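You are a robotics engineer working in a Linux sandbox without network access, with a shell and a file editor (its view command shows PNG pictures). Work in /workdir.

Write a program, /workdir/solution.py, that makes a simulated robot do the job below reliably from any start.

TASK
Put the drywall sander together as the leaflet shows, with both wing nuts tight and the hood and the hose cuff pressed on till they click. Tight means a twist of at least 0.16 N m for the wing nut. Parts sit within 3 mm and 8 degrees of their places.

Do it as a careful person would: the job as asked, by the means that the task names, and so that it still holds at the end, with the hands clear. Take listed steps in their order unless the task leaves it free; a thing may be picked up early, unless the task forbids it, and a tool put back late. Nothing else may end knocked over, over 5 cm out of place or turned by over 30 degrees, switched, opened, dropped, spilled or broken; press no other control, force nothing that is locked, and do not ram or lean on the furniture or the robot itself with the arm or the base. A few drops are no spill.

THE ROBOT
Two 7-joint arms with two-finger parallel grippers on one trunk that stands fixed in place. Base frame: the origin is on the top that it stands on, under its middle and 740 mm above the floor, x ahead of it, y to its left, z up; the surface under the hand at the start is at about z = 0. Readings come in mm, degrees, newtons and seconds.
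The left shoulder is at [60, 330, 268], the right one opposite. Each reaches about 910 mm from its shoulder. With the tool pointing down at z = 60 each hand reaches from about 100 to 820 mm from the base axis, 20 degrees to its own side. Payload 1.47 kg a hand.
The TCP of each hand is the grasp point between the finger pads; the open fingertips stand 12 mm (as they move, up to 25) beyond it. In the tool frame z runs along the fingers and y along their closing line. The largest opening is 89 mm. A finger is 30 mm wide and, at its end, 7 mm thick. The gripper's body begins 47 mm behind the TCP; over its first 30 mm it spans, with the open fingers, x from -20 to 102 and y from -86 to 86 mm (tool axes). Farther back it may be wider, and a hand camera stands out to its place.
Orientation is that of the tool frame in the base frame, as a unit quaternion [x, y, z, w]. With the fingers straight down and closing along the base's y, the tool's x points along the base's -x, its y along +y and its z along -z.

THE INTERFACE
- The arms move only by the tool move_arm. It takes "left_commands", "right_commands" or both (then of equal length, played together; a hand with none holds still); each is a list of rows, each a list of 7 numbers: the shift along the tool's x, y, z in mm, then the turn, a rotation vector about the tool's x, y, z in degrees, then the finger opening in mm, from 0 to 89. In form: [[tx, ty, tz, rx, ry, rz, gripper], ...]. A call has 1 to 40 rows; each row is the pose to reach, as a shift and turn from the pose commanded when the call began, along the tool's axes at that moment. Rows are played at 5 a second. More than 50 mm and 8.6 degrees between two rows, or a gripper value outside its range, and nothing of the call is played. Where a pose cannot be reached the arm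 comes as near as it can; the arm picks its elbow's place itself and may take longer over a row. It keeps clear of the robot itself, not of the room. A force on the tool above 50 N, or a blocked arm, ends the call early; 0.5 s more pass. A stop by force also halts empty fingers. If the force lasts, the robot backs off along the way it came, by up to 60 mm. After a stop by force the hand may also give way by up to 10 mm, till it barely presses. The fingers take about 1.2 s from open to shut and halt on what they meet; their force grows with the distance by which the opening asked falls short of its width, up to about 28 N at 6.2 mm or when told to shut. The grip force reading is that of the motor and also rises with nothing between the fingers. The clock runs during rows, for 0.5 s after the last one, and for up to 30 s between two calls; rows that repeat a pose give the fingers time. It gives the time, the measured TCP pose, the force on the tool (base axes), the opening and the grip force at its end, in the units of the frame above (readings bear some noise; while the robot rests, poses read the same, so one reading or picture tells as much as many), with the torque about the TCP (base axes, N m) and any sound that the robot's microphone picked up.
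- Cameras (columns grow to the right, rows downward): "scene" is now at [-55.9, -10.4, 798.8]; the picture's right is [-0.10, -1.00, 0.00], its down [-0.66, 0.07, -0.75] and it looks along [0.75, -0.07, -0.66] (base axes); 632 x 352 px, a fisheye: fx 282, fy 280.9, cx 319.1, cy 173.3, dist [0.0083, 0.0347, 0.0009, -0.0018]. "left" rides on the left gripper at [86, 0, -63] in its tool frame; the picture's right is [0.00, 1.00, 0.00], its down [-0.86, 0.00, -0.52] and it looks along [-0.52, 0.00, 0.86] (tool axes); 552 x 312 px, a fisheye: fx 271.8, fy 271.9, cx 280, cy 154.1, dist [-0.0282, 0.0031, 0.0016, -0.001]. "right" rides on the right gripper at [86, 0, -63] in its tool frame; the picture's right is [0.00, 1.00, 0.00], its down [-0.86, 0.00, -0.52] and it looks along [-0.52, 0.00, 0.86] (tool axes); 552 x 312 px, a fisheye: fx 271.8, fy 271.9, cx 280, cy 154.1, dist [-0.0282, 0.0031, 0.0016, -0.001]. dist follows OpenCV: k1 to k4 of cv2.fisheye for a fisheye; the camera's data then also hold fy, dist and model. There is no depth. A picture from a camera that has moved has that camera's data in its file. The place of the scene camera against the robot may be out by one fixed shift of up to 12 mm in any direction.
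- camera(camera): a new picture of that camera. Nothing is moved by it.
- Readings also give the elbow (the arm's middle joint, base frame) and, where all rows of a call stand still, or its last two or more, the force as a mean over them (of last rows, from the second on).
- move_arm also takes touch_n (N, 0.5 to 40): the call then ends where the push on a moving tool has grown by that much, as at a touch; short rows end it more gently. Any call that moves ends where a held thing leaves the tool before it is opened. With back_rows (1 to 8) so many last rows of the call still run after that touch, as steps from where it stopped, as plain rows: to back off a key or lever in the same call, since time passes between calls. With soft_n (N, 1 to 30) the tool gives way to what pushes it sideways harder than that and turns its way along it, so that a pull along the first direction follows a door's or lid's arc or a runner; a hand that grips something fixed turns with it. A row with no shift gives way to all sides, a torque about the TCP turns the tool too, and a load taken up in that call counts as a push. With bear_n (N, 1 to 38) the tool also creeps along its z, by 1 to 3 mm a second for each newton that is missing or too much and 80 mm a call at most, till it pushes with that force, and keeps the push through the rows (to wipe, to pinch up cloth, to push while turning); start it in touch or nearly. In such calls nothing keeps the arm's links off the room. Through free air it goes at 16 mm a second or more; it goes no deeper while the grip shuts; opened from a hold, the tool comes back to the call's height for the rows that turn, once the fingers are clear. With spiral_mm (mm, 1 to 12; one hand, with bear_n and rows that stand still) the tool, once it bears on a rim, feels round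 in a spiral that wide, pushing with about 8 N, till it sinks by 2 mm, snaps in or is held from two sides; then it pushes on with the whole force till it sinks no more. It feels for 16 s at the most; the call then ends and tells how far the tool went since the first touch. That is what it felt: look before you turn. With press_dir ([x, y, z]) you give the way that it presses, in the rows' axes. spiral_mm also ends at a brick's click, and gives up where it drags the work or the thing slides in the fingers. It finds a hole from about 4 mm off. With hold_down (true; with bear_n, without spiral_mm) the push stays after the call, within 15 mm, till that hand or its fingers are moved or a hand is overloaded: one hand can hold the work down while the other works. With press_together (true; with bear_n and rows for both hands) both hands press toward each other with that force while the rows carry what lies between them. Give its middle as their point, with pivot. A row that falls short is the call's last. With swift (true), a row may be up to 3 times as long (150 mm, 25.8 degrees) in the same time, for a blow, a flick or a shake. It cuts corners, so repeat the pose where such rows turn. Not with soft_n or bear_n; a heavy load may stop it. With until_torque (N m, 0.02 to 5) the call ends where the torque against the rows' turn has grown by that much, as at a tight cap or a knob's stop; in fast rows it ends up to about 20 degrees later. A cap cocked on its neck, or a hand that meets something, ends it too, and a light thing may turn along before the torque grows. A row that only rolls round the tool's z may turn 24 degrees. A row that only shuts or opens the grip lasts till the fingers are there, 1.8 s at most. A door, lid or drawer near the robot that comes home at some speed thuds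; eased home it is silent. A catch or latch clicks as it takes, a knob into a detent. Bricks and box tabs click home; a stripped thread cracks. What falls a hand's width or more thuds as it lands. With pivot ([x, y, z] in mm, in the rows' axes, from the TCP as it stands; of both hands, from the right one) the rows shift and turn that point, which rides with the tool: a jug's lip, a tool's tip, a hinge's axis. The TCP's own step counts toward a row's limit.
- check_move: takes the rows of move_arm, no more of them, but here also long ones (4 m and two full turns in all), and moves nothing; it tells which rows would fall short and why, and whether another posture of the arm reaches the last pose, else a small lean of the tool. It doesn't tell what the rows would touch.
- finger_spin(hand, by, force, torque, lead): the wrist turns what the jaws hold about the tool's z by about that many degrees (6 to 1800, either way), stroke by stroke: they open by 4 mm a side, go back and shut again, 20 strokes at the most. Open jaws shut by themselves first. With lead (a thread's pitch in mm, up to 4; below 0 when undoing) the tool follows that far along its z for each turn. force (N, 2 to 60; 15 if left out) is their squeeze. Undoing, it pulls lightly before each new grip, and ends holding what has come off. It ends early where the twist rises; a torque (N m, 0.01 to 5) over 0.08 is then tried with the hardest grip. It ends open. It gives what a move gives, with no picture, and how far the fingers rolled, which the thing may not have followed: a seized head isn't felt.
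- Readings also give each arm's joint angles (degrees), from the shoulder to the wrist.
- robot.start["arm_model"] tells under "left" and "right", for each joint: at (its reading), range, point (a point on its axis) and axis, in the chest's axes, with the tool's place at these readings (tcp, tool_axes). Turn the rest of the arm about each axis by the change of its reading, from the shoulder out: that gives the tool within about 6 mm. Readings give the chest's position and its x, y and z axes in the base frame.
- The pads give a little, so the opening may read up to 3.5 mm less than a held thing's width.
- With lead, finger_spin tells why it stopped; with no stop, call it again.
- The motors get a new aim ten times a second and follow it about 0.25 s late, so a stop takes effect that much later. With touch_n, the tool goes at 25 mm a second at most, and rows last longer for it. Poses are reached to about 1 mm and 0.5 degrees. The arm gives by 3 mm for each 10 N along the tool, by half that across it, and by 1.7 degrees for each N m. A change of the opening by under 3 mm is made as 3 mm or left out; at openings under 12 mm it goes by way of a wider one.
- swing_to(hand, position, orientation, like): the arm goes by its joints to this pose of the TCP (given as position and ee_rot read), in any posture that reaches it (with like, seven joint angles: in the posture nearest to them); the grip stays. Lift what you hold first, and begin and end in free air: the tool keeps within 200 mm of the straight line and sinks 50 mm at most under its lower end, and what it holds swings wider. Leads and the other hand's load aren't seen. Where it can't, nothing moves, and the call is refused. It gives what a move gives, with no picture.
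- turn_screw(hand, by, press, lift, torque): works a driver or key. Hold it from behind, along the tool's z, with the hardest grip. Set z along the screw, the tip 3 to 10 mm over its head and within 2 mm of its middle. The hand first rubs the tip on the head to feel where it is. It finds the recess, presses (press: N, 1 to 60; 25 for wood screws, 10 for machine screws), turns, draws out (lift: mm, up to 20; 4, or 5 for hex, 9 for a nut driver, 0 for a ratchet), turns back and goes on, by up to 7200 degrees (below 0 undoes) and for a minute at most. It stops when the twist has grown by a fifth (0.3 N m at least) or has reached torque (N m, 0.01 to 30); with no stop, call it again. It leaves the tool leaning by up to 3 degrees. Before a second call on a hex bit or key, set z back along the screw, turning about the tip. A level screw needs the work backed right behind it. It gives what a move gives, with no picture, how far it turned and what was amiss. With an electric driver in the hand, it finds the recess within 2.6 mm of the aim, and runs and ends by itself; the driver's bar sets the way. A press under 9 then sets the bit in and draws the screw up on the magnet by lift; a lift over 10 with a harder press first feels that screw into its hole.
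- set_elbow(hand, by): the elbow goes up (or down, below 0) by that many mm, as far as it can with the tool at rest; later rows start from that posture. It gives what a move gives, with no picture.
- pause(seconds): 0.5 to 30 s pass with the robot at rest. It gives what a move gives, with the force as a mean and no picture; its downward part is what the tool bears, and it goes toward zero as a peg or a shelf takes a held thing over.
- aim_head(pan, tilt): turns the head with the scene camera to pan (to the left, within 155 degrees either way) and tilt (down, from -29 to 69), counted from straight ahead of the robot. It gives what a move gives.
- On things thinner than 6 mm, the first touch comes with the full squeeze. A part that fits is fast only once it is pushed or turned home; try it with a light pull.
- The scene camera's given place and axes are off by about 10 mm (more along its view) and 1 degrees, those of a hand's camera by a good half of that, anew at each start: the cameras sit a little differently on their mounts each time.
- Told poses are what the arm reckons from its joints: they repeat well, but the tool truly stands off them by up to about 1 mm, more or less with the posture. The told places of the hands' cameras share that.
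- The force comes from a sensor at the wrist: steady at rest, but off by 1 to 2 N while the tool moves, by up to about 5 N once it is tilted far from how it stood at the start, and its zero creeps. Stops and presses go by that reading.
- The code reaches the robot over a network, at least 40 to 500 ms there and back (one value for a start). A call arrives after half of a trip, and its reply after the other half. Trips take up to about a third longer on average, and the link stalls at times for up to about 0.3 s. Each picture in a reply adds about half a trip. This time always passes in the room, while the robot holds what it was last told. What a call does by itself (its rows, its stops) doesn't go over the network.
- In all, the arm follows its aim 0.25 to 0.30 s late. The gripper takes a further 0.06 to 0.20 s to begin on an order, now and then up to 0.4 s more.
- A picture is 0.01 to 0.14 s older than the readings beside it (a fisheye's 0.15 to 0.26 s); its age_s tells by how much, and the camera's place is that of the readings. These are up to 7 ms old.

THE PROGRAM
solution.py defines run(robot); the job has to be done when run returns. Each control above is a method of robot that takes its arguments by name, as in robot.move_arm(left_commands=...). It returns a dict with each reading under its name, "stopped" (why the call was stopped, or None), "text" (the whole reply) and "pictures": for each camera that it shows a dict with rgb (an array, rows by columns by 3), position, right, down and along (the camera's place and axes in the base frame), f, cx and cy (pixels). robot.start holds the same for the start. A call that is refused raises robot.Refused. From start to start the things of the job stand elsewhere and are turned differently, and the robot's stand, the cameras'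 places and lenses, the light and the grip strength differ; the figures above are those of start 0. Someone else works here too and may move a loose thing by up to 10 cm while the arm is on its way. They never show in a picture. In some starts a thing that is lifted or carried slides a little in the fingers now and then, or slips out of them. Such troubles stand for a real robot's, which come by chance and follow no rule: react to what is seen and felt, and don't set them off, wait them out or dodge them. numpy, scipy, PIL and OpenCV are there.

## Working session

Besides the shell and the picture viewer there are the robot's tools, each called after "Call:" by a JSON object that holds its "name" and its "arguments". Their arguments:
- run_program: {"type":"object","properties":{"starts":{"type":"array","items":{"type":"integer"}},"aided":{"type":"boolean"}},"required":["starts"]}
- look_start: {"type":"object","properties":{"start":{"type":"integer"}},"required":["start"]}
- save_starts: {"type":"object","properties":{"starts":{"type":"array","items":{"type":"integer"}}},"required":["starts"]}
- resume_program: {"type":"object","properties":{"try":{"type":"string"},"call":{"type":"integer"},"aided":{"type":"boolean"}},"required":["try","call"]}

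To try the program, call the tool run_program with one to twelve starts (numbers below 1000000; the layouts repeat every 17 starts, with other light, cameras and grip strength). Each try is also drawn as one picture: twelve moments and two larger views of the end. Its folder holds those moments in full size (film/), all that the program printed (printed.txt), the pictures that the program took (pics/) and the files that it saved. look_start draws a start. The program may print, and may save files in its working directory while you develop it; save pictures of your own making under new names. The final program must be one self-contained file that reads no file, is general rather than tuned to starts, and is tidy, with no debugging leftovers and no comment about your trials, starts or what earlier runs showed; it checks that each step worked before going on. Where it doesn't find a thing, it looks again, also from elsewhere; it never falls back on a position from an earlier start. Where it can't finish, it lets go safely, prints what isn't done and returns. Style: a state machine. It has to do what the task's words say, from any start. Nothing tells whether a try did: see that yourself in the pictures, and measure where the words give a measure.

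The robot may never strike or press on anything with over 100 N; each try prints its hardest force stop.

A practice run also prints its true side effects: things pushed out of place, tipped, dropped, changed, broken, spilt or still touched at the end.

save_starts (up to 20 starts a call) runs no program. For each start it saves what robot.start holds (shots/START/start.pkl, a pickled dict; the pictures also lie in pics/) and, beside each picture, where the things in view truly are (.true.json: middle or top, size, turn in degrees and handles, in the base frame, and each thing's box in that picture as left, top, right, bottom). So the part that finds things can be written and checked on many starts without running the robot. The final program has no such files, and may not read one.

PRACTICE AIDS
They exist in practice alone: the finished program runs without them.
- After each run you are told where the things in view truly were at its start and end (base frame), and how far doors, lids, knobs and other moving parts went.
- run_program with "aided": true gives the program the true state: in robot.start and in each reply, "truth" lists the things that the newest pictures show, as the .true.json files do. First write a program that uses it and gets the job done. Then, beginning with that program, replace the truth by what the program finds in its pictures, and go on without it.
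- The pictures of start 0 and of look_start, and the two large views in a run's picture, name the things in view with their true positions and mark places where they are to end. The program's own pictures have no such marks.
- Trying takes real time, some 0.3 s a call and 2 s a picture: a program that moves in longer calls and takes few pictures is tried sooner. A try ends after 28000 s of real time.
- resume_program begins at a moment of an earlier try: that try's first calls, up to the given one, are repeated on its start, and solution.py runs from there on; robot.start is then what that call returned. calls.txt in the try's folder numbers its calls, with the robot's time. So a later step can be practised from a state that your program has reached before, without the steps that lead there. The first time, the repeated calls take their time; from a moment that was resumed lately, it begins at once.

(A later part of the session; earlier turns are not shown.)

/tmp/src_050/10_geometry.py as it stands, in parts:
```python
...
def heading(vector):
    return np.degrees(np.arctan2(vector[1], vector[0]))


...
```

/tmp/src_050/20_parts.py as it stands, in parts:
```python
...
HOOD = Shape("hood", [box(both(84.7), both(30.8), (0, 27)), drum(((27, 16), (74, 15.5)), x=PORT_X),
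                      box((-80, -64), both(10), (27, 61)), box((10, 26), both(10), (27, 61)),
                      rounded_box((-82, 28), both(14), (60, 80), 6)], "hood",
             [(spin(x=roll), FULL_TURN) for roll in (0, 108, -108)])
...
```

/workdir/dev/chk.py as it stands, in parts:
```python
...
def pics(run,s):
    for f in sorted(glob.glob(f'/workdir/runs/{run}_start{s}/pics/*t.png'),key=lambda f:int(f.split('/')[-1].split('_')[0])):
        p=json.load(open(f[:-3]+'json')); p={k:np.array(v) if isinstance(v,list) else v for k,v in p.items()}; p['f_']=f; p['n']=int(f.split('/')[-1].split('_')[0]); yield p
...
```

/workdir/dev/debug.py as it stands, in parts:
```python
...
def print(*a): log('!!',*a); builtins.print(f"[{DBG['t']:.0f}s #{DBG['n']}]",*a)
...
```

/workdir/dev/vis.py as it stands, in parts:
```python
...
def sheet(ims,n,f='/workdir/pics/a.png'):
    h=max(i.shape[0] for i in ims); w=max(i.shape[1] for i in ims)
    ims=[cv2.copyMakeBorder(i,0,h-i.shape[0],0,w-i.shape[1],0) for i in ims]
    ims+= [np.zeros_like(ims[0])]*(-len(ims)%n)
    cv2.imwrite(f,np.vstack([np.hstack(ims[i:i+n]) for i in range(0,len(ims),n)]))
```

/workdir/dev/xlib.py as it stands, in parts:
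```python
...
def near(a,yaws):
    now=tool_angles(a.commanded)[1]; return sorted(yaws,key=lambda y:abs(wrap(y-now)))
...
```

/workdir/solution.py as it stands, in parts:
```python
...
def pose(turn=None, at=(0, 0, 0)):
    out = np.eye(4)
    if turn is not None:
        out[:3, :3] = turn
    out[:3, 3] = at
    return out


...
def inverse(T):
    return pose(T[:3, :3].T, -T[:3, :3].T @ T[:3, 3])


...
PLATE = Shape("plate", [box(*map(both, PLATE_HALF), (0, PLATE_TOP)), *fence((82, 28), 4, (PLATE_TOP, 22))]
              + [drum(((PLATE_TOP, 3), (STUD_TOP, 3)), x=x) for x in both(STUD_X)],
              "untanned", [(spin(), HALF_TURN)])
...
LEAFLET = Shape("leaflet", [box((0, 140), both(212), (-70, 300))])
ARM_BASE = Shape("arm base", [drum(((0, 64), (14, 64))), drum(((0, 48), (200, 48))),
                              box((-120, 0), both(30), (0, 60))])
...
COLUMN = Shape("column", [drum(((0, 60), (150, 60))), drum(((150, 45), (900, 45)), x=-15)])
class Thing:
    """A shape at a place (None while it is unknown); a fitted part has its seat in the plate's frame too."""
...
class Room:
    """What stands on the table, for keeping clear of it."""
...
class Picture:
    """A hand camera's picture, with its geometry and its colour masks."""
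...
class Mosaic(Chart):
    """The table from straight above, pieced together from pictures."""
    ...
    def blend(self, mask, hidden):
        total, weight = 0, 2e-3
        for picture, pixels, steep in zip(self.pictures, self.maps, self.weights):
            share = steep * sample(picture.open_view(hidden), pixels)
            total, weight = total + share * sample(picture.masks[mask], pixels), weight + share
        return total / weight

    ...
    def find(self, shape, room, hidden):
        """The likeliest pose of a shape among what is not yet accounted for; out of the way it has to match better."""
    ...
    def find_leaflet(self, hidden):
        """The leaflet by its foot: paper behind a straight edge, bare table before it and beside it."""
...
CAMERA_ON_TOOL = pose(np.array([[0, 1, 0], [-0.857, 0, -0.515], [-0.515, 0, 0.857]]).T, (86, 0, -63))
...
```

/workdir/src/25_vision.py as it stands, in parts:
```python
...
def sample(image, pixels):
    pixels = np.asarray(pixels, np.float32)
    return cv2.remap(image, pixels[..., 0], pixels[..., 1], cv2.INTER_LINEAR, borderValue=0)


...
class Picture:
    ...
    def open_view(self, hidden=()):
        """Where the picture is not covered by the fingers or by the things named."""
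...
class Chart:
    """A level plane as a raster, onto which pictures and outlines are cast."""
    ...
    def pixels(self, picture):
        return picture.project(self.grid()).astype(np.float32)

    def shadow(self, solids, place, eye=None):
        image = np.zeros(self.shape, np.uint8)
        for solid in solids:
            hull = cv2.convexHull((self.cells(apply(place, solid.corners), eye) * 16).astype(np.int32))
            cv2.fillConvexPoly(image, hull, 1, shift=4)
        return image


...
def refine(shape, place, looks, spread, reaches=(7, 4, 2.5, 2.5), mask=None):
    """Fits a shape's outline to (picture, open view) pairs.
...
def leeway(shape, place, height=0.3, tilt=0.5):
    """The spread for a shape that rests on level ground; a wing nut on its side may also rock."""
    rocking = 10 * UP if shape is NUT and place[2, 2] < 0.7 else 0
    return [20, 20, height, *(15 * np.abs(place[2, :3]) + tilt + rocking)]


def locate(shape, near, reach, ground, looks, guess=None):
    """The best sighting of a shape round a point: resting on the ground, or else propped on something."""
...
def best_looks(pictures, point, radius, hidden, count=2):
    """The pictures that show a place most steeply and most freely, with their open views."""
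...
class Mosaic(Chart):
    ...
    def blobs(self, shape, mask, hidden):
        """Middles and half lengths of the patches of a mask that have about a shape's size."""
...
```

View /workdir/pics/chk1.png

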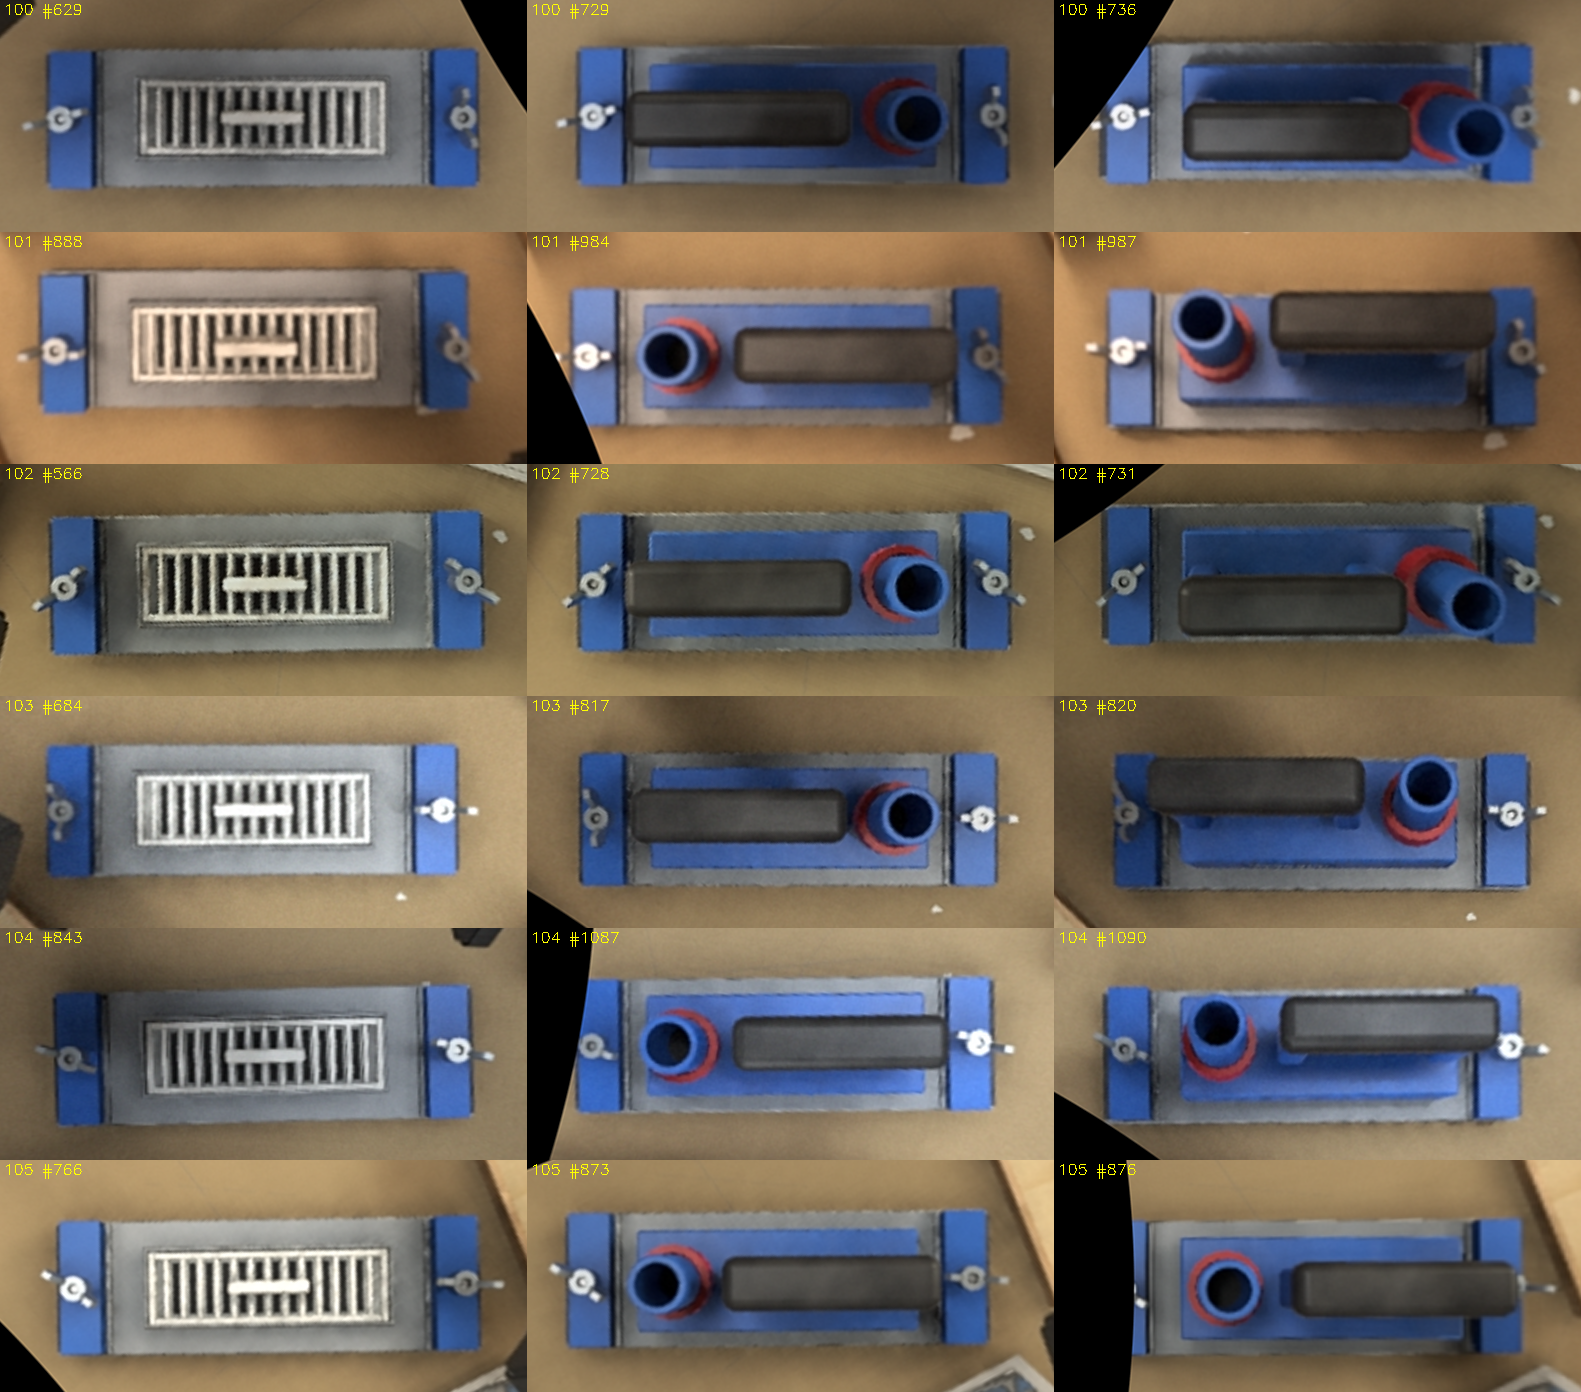

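View /workdir/pics/chk2.png

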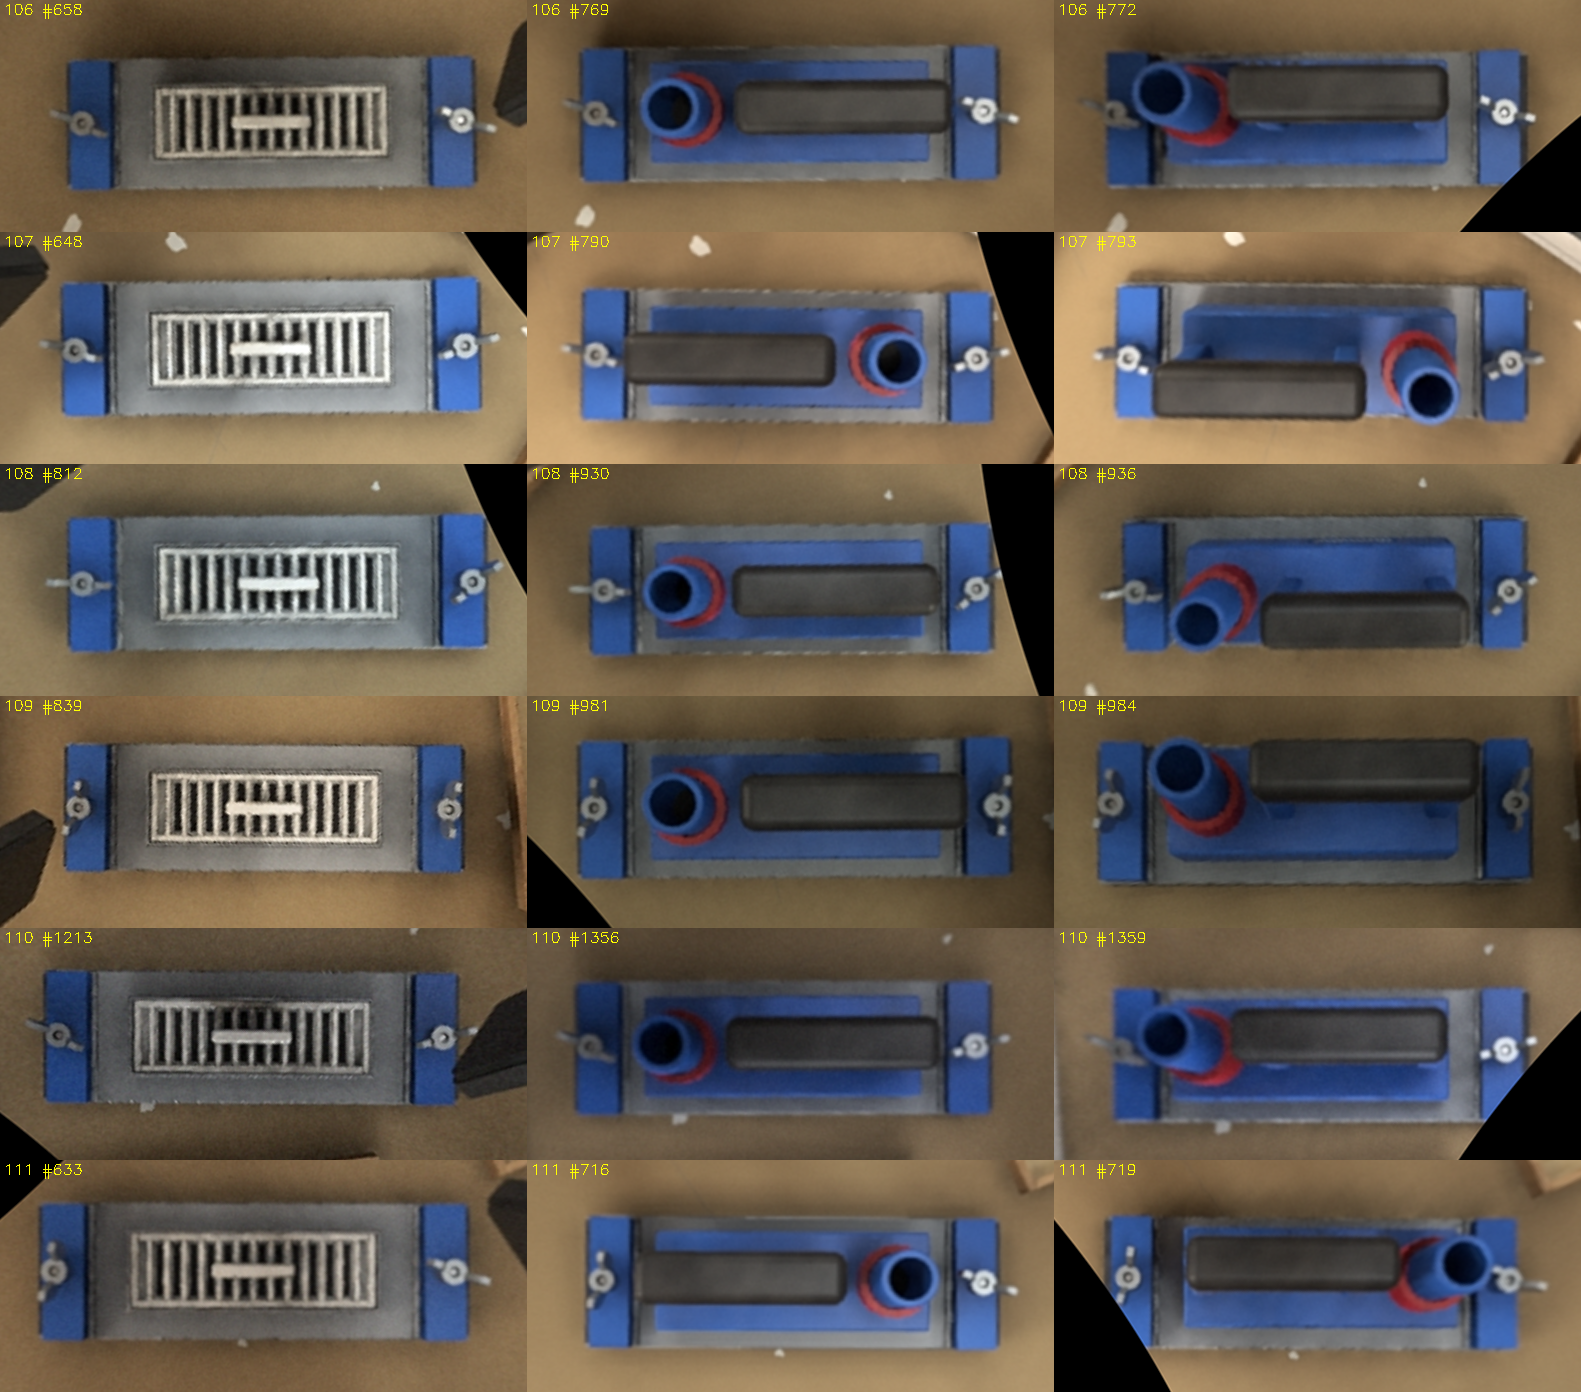

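```bash
cd /workdir/dev; export OMP_NUM_THREADS=1; cp ../solution.py /workdir/dev/solution_050.py; cat > raw.py <<'E'
from t27 import *
import chk,solution
ARMS={}
def rawpic(p,width=89.,mount=None):
    name=p['f_'].split('_')[-1][:-4]; a=ARMS.setdefault(name,FA(name))
    cam=pose(Rotation.from_matrix(np.array([p['right'],p['down'],p['along']]).T).as_matrix(),p['position'])
    a.tool=cam@inverse(pose(Rotation.from_matrix(CAMERA_ON_TOOL[:3,:3]).as_matrix(),CAMERA_ON_TOOL[:3,3])); a.width=width
    P=Picture(dict(p,rgb=cv2.imread(p['f_'])[...,::-1].copy()),a); P.n=p['n']; return P
def rawpics(run,s,lo,hi): return [rawpic(p) for p in chk.pics(run,s) if lo<=p['n']<=hi]
def verbose():
    _l=solution.locate
    def loc(shape,near,*a,**k):
        r=_l(shape,near,*a,**k); print('    ',shape.name,near[:2],'%.2f'%r.match,r.place[:2,3]); return r
    solution.locate=loc
E
cat > t39.py <<'E'
from raw import *
for s in (101,108,110): print(s,[(p['n'],p['f_'][-9]=='_' and 'l' or 'r') for p in chk.pics('050',s)][:45 if s!=110 else 400])
verbose(); ims=[]
for s in (101,108):
    P=[rawpic(p) for p in list(chk.pics('050',s))[2:12]]; M=Mosaic(P); r=Room([(60,330,268),(60,-330,268)]); hid=[t for t in r.things if t.shape in(COLUMN,ARM_BASE)]
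    hid.append(Thing(LEAFLET,M.find_leaflet(hid))); print(s,M.find(PLATE,r,hid))
    ims+=[cv2.resize(cv2.cvtColor((M.blend(m,hid)*255).astype(np.uint8),cv2.COLOR_GRAY2BGR),None,fx=.6,fy=.6) for m in('steel','grey')]+[P[6].rgb[...,::-1].astype(np.uint8)]
vis.sheet(ims,3)
E
python3 t39.py
```

```text
101 [(0, 'l'), (0, 'r'), (9, 'r'), (12, 'r'), (16, 'r'), (19, 'r'), (23, 'r'), (33, 'l'), (37, 'l'), (40, 'l'), (44, 'l'), (47, 'l'), (62, 'r'), (65, 'r'), (69, 'r'), (72, 'r'), (76, 'r'), (91, 'l'), (94, 'l'), (98, 'l'), (101, 'l'), (105, 'l'), (117, 'r'), (121, 'r'), (124, 'r'), (127, 'r'), (131, 'r'), (142, 'l'), (146, 'l'), (149, 'l'), (152, 'l'), (156, 'l'), (164, 'l'), (167, 'l'), (170, 'l'), (174, 'l'), (188, 'r'), (191, 'r'), (195, 'r'), (198, 'r'), (207, 'r'), (216, 'r'), (229, 'r'), (233, 'r'), (238, 'r')]
108 [(0, 'l'), (0, 'r'), (12, 'r'), (16, 'r'), (19, 'r'), (22, 'r'), (26, 'r'), (43, 'l'), (46, 'l'), (49, 'l'), (53, 'l'), (57, 'l'), (72, 'r'), (75, 'r'), (78, 'r'), (82, 'r'), (85, 'r'), (99, 'l'), (102, 'l'), (105, 'l'), (109, 'l'), (112, 'l'), (118, 'l'), (121, 'l'), (125, 'l'), (128, 'l'), (146, 'r'), (149, 'r'), (152, 'r'), (156, 'r'), (160, 'r'), (165, 'r'), (181, 'r'), (189, 'r'), (193, 'r'), (217, 'r'), (220, 'r'), (223, 'r'), (227, 'r'), (231, 'r'), (250, 'r'), (253, 'r'), (260, 'r'), (263, 'r'), (267, 'r')]
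110 [(0, 'l'), (0, 'r'), (6, 'r'), (9, 'r'), (13, 'r'), (16, 'r'), (20, 'r'), (29, 'l'), (33, 'l'), (36, 'l'), (40, 'l'), (43, 'l'), (52, 'l'), (55, 'l'), (59, 'l'), (63, 'l'), (77, 'r'), (81, 'r'), (84, 'r'), (88, 'r'), (92, 'r'), (95, 'r'), (114, 'r'), (118, 'r'), (121, 'r'), (125, 'r'), (132, 'r'), (136, 'r'), (140, 'r'), (163, 'r'), (167, 'r'), (170, 'r'), (173, 'r'), (178, 'r'), (193, 'r'), (196, 'r'), (200, 'r'), (203, 'r'), (207, 'r'), (213, 'r'), (216, 'r'), (223, 'r'), (227, 'r'), (230, 'r'), (233, 'r'), (236, 'r'), (245, 'r'), (249, 'r'), (278, 'l'), (281, 'l'), (286, 'l'), (302, 'l'), (311, 'l'), (320, 'r'), (326, 'r'), (331, 'r'), (348, 'r'), (351, 'r'), (360, 'r'), (381, 'r'), (390, 'r'), (403, 'r'), (406, 'r'), (410, 'r'), (520, 'l'), (523, 'l'), (530, 'l'), (545, 'l'), (548, 'l'), (561, 'r'), (565, 'r'), (569, 'r'), (576, 'r'), (580, 'r'), (700, 'l'), (703, 'l'), (712, 'l'), (730, 'l'), (736, 'l'), (739, 'l'), (742, 'l'), (746, 'l'), (768, 'l'), (775, 'l'), (779, 'l'), (793, 'l'), (796, 'l'), (799, 'l'), (802, 'l'), (807, 'l'), (812, 'l'), (815, 'l'), (818, 'l'), (821, 'l'), (825, 'l'), (834, 'r'), (838, 'r'), (842, 'r'), (851, 'r'), (856, 'r'), (861, 'r'), (864, 'r'), (867, 'r'), (870, 'r'), (873, 'r'), (885, 'l'), (888, 'l'), (891, 'l'), (894, 'l'), (897, 'l'), (917, 'r'), (920, 'r'), (923, 'r'), (926, 'r'), (930, 'r'), (938, 'l'), (941, 'l'), (948, 'l'), (956, 'l'), (960, 'l'), (964, 'l'), (974, 'r'), (980, 'r'), (983, 'r'), (986, 'r'), (992, 'r'), (1003, 'l'), (1006, 'l'), (1009, 'l'), (1012, 'l'), (1015, 'l'), (1024, 'l'), (1031, 'l'), (1035, 'l'), (1040, 'l'), (1043, 'l'), (1047, 'l'), (1060, 'l'), (1063, 'l'), (1066, 'l'), (1069, 'l'), (1074, 'l'), (1090, 'r'), (1093, 'r'), (1096, 'r'), (1099, 'r'), (1103, 'r'), (1125, 'r'), (1128, 'r'), (1132, 'r'),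 (1135, 'r'), (1138, 'r'), (1146, 'l'), (1149, 'l'), (1152, 'l'), (1158, 'l'), (1164, 'l'), (1174, 'l'), (1184, 'l'), (1187, 'l'), (1191, 'l'), (1195, 'l'), (1204, 'l'), (1207, 'l'), (1213, 'l'), (1219, 'l'), (1224, 'l'), (1251, 'r'), (1254, 'r'), (1260, 'r'), (1263, 'r'), (1267, 'r'), (1278, 'r'), (1281, 'r'), (1284, 'r'), (1287, 'r'), (1290, 'r'), (1297, 'r'), (1304, 'r'), (1325, 'r'), (1329, 'r'), (1336, 'r'), (1350, 'r'), (1353, 'r'), (1356, 'r'), (1359, 'r'), (1363, 'r')]
     plate [219.3 119.6] 0.63 [224.1 116.9]
     plate [207.8 444. ] 0.23 [209.3 406.9]
     plate [308.3 466.6] 0.12 [321.2 403.1]
101 [[  0.4  -0.9  -0.  224.1]
 [  0.9   0.4   0.  116.9]
 [ -0.   -0.    1.    0. ]
 [  0.    0.    0.    1. ]]
     plate [ 257.8 -158.1] 0.54 [ 259.1 -159.5]
     plate [256.9 175.5] 0.17 [334.6 127.1]
108 [[  -0.6   -0.8   -0.   259.1]
 [   0.8   -0.6    0.  -159.5]
 [  -0.    -0.     1.     0.1]
 [   0.     0.     0.     1. ]]
```

View /workdir/pics/a.png

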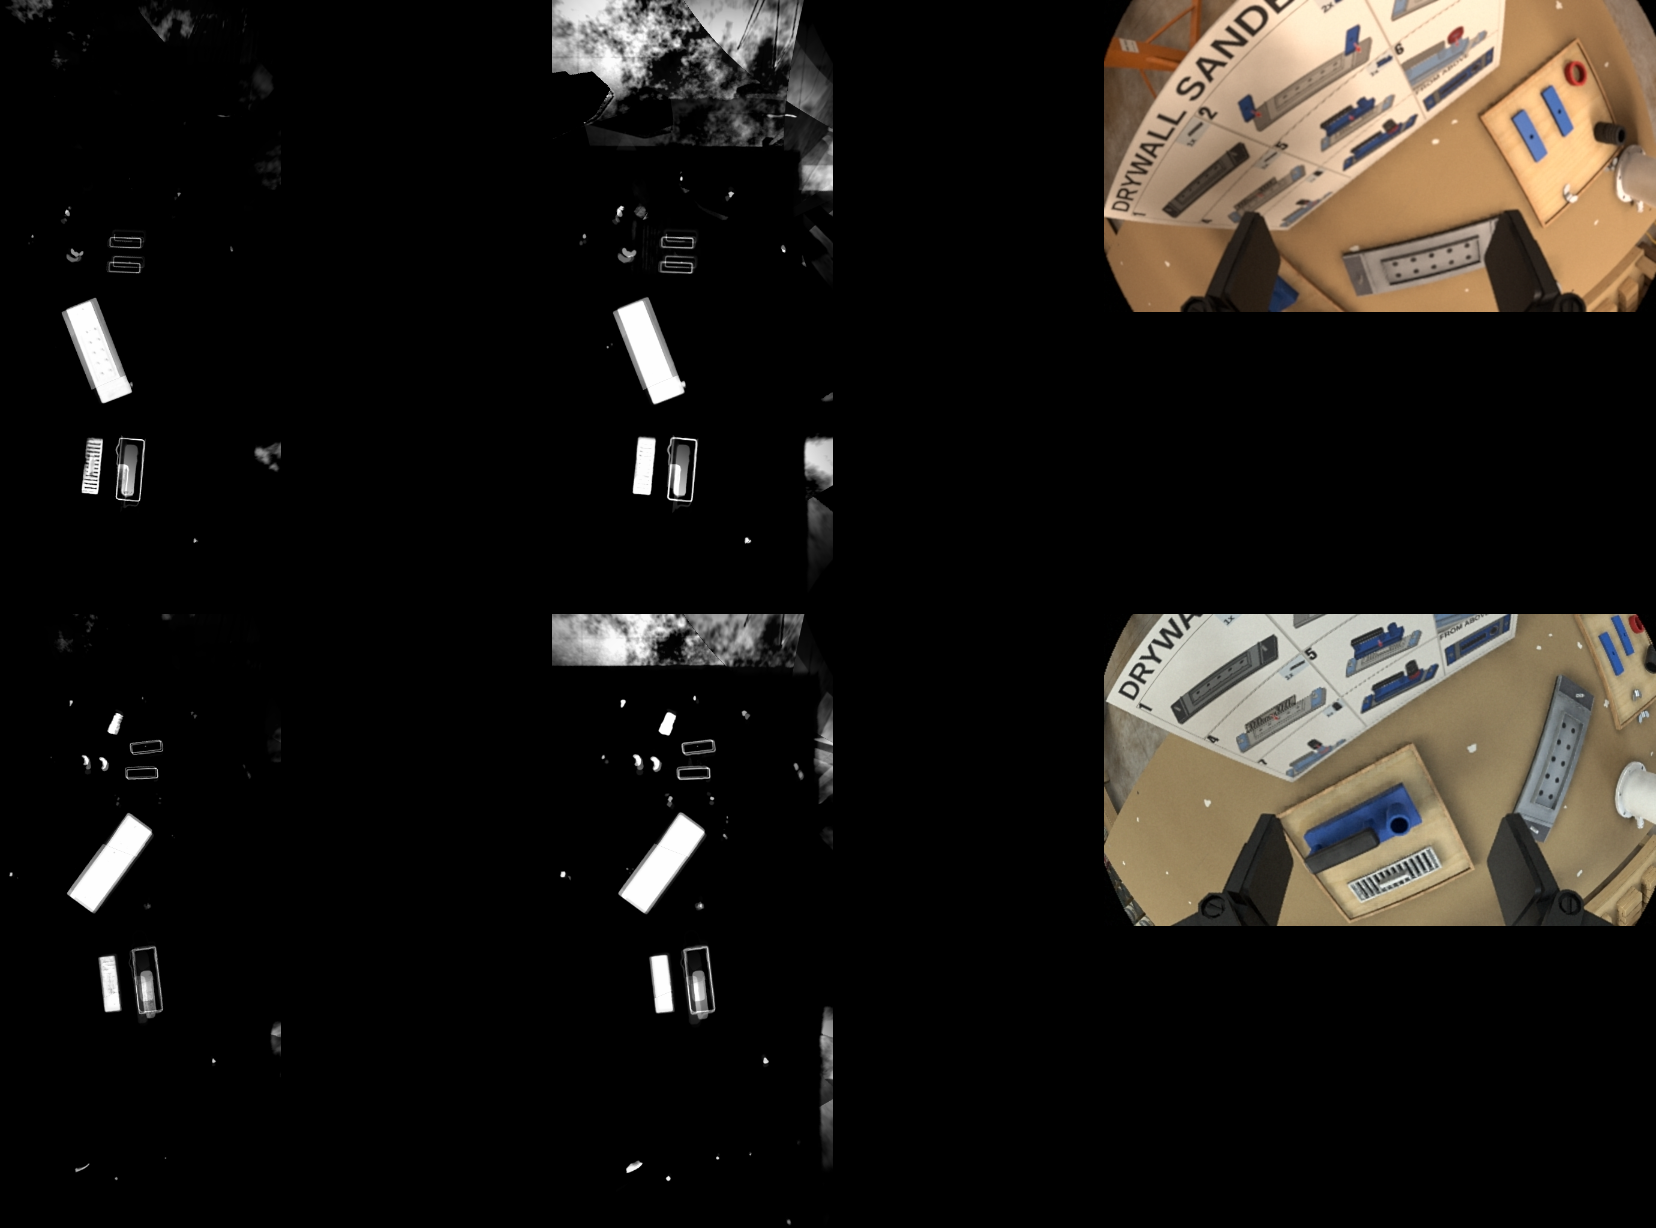

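```bash
cd /workdir; grep -n camera runs/050_start101/calls.txt | head -45 | tr '\n' ';'; echo; grep -n camera runs/050_start108/calls.txt | head -35 | tr '\n' ';'
```

```text
7:7 11.9 s camera;10:10 15.1 s camera;13:13 17.6 s camera;16:16 20.5 s camera;19:19 23.4 s camera;27:27 38.2 s camera;30:30 41.3 s camera;33:33 43.8 s camera;36:36 46.7 s camera;39:39 49.8 s camera;50:50 68.3 s camera;53:53 71.8 s camera;56:56 74.5 s camera;59:59 77.4 s camera;62:62 80.5 s camera;74:74 97.0 s camera;77:77 100.1 s camera;80:80 102.4 s camera;83:83 105.5 s camera;86:86 108.4 s camera;96:96 124.4 s camera;99:99 127.3 s camera;102:102 129.6 s camera;105:105 132.5 s camera;108:108 135.7 s camera;118:118 150.9 s camera;121:121 153.8 s camera;124:124 156.4 s camera;127:127 159.2 s camera;130:130 162.1 s camera;137:137 175.2 s camera;140:140 178.9 s camera;143:143 183.8 s camera;146:146 187.3 s camera;158:158 211.7 s camera;161:161 215.5 s camera;164:164 220.4 s camera;167:167 223.9 s camera;175:175 242.8 s camera;183:183 256.9 s camera;194:194 277.4 s camera;198:198 287.6 s camera;202:202 293.4 s camera;219:219 326.3 s camera;222:222 329.7 s camera;
10:10 20.9 s camera;13:13 23.7 s camera;16:16 25.8 s camera;19:19 28.4 s camera;22:22 30.9 s camera;36:36 47.5 s camera;39:39 50.3 s camera;42:42 52.4 s camera;45:45 55.0 s camera;48:48 57.8 s camera;60:60 75.3 s camera;63:63 78.1 s camera;66:66 80.0 s camera;69:69 82.8 s camera;72:72 85.4 s camera;83:83 100.0 s camera;86:86 102.9 s camera;89:89 104.8 s camera;92:92 107.6 s camera;95:95 110.3 s camera;99:99 120.4 s camera;102:102 123.7 s camera;105:105 128.3 s camera;108:108 131.5 s camera;123:123 155.7 s camera;126:126 159.1 s camera;129:129 163.6 s camera;132:132 166.8 s camera;135:135 177.7 s camera;139:139 187.4 s camera;153:153 210.8 s camera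;160:160 223.0 s camera;164:164 229.0 s camera;185:185 265.3 s camera;188:188 268.3 s camera;
```

```bash
cd /workdir/dev; export OMP_NUM_THREADS=1; cat > t40.py <<'E'
from raw import *
for s,lo,hi in ((101,1,48),(101,60,106),(101,110,157),(108,1,58),(108,70,113)):
    P=rawpics('050',s,lo,hi); M=Mosaic(P); r=Room([(60,330,268),(60,-330,268)]); hid=[t for t in r.things if t.shape in(COLUMN,ARM_BASE)]
    hid.append(Thing(LEAFLET,M.find_leaflet(hid))); near,size=M.blobs(PLATE,'steel',hid)[0]
    L=best_looks(P,near,PLATE.radius,hid,4); reach=15+np.clip(size-PLATE.half.min(),0,90)
    print(s,lo,near,[l[0].arm.name[0]+str(l[0].n) for l in L],{f'{a}{b}':round(float(locate(PLATE,near,reach,0,[L[a],L[b]]).match),2) for a,b in((0,1),(0,2),(1,2),(0,3))},[round(float(locate(PLATE,near,reach,0,[l]).match),2) for l in L],flush=True)
E
python3 t40.py & cat > t41.py <<'E'
import chk,vis,cv2
ims=[]
for p in chk.pics('050',110):
    if p['n'] in (768,775,779,793,796,807,812,815,825,834,838,842,856,938,941,964,974,980,992,1024,1031,1047,1146,1149):
        im=cv2.imread(p['f_']); cv2.putText(im,str(p['n'])+p['f_'][-9:-4],(3,14),0,.5,(0,255,255),1); ims.append(cv2.resize(im,None,fx=.75,fy=.75,interpolation=cv2.INTER_AREA))
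vis.sheet(ims,4)
E
python3 t41.py; wait
```

```text
101 1 [219.3 119.6  10. ] ['l33', 'l40', 'r9', 'r16'] {'01': 0.63, '02': 0.22, '12': 0.42, '03': 0.47} [0.93, 0.65, 0.49, 0.33]
101 60 [217.7 120.3  10. ] ['r62', 'l91', 'l98', 'r69'] {'01': 0.13, '02': 0.26, '12': 0.66, '03': 0.48} [0.31, 0.99, 0.54, 0.34]
101 110 [220.3 117.4  10. ] ['l149', 'l142', 'r117', 'r124'] {'01': 0.81, '02': 0.49, '12': 0.48, '03': 0.5} [0.8, 0.88, 0.58, 0.34]
108 1 [ 257.8 -158.1   10. ] ['r19', 'l46', 'l49', 'l43'] {'01': 0.54, '02': 0.54, '12': 0.2, '03': 0.45} [0.04, 0.16, 0.22, 0.99]
108 70 [ 259.4 -158.    10. ] ['r78', 'l105', 'l102', 'r72'] {'01': 0.54, '02': 0.55, '12': 0.18, '03': 0.28} [0.35, 0.18, 0.17, 0.46]
```

View /workdir/pics/a.png

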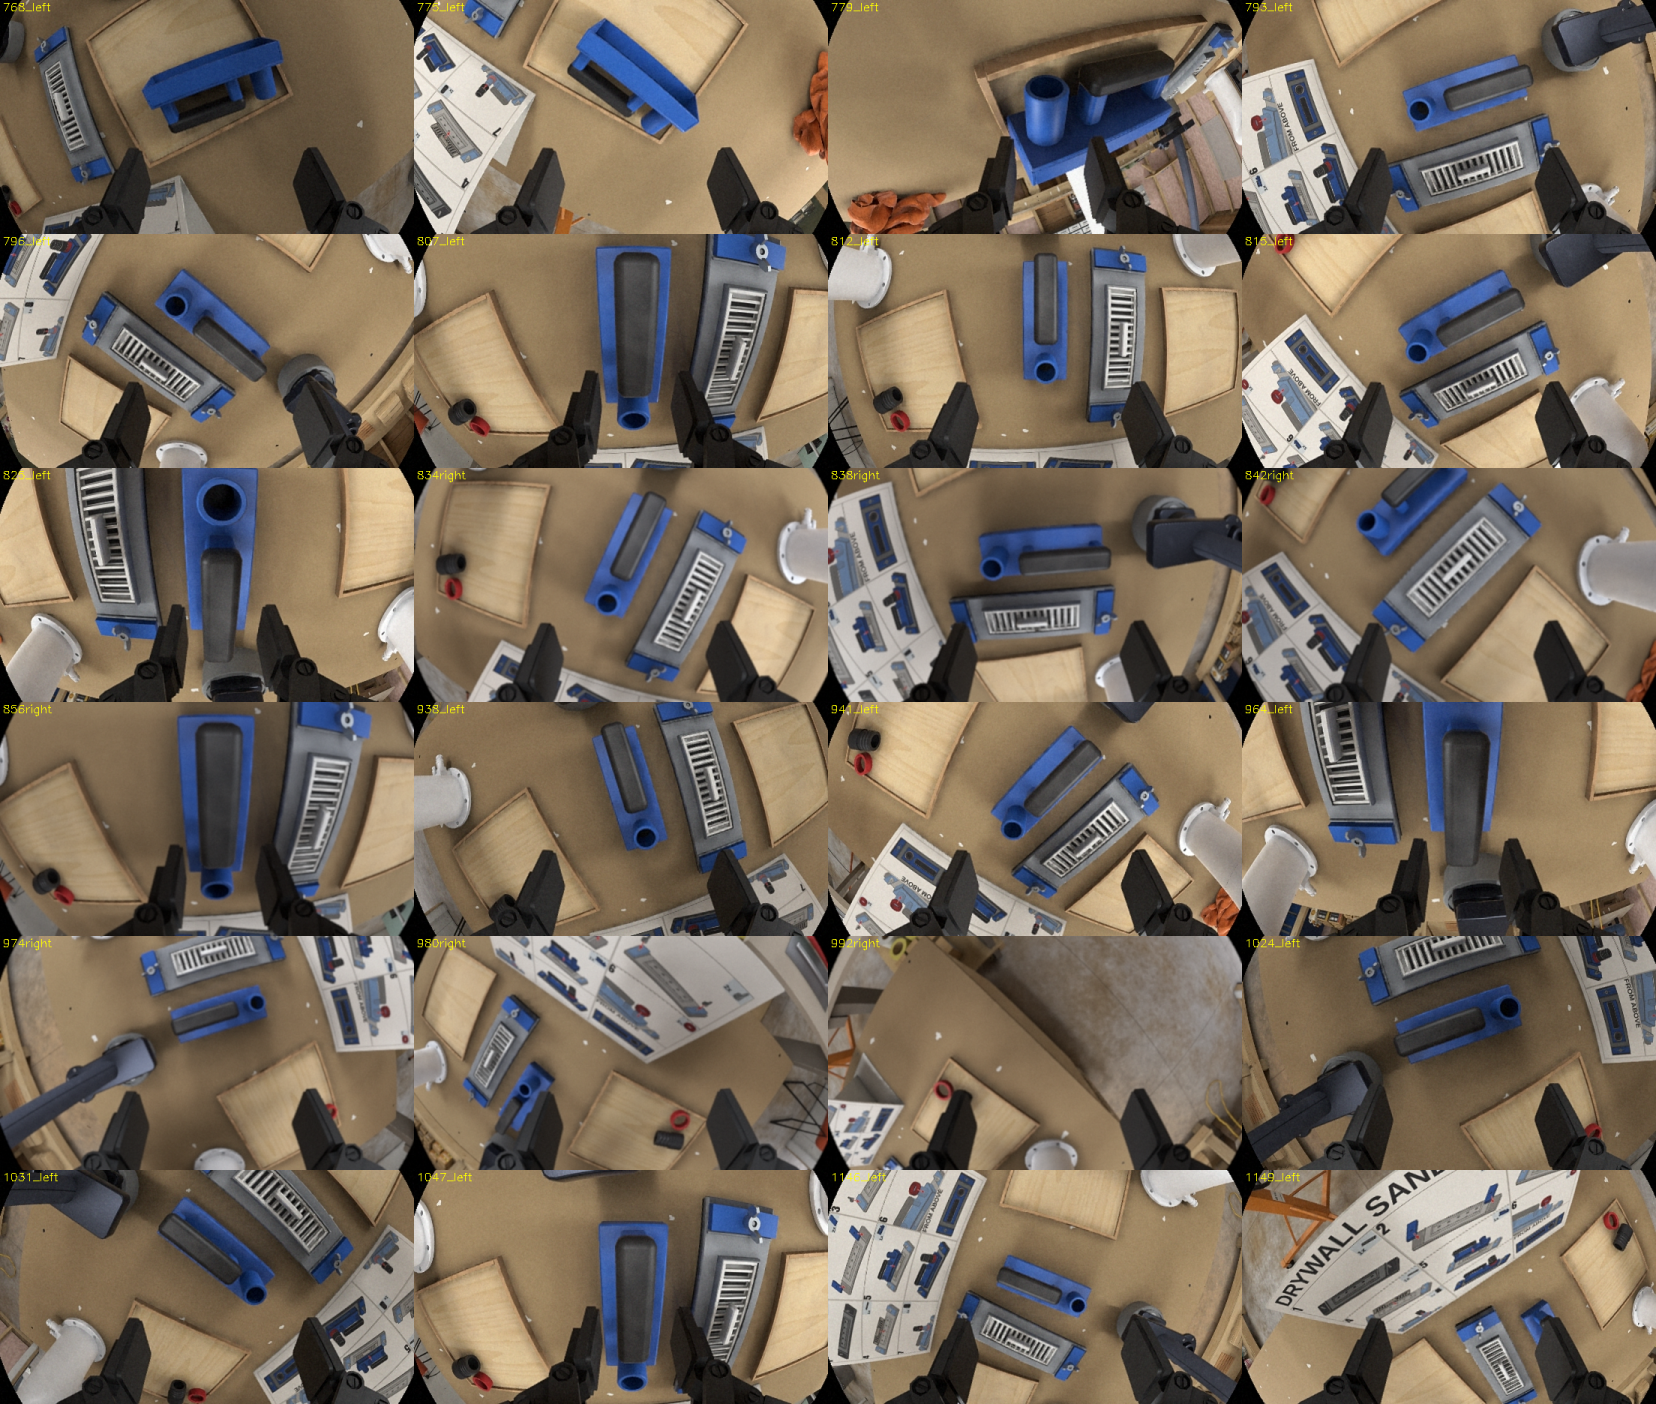

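```bash
cd /workdir/dev; export OMP_NUM_THREADS=1; cat > t42.py <<'E'
from raw import *
def share(thing,pic,mask):
    chart=Chart(thing.middle,(1.6*thing.shape.radius,)*2,min(40/thing.shape.radius,1.5)); px,ins=chart.pixels(pic),chart.shadow(thing.shape.solids,thing.place,pic.eye)
    v=ins*sample(pic.open_view(),px); return np.sum(v*sample(pic.masks[mask],px))/v.sum()
A={p['n']:p for p in chk.pics('050',110)}
L=[(p,p.open_view()) for p in (rawpic(A[793]),rawpic(A[796]))]
s=locate(HOOD,np.array([220,20,0.]),90,0,L); print(s.match,s.place[:3,3],heading(s.place[:3,0]))
for n in (807,825,856,964,1047):
    p=rawpic(A[n],44.); p.arm.calibrated=True; r=refine(HOOD,s.place,[(p,p.open_view())],leeway(HOOD,s.place),reaches=(20,12,7,4,2.5)); t=Thing(HOOD,r.place)
    print(n,'match %.2f'%r.match,r.place[:3,3],{m:round(float(share(t,p,m)),2) for m in('hood','untanned','black','blue')})
E
python3 t42.py; grep -h -B1 "has been moved" ../runs/04[78]_start*/log.txt | grep confirm | cut -c1-100; echo; grep -h confirm ../runs/04[78]_start*/log.txt | awk '{print $5}' | sort -n | awk '{a[NR]=$1} END{for(i=1;i<=NR;i+=int(NR/20)) printf "%s ",a[i]; print NR}'
```

```text
0.42213114754098363 [187.9  10.3  -7.1] -5.301856171422436
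807 match 0.63 [194.2  17.7  -7. ] {'hood': 0.64, 'untanned': 0.98, 'black': 0.17, 'blue': 0.45}
825 match 0.62 [191.2   0.8  -7. ] {'hood': 0.58, 'untanned': 0.96, 'black': 0.12, 'blue': 0.39}
856 match 0.23 [194.9  16.5  -6.9] {'hood': 0.61, 'untanned': 0.98, 'black': 0.14, 'blue': 0.43}
964 match 0.74 [193.2   0.7  -7.1] {'hood': 0.57, 'untanned': 0.95, 'black': 0.23, 'blue': 0.29}
1047 match 0.62 [195.7  17.3  -7. ] {'hood': 0.68, 'untanned': 0.99, 'black': 0.19, 'blue': 0.46}
[650s c62 #368]   confirm 0.23 [-39.9  14.2  -3. ]
[158s c20 #121]   confirm 0.97 [-43.2   8.2  -0.1]
[990s c124 #544]   confirm 0.00 [-10.6 -40.   -0. ]
[1579s c164 #899]   confirm 0.92 [ 0.3 -1.1 -0.1]
[1744s c174 #994]   confirm 0.57 [ 1.1  0.1 -0. ]
[333s c39 #253]   confirm 0.00 [-33.1  39.4  -2.9]
[930s c99 #504]   confirm 0.36 [ 3.5 -0.6 -2.9]
[1701s c137 #880]   confirm 0.01 [-44.   24.8 -16. ]
[206s c19 #145]   confirm 0.50 [-35.5 -38.7   7.9]
[1437s c173 #790]   confirm 0.98 [0.2 7.1 0.2]
[163s c25 #115]   confirm 0.98 [-42.3  -2.   -0.3]
[775s c100 #427]   confirm 0.00 [  0.  -40.   -2.9]
[1340s c163 #708]   confirm 0.93 [ 0.2 -0.  -0.1]

0.00 0.57 0.62 0.65 0.67 0.69 0.73 0.76 0.79 0.82 0.84 0.86 0.91 0.93 0.96 0.97 0.98 0.98 0.99 0.99 1.00 351
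```

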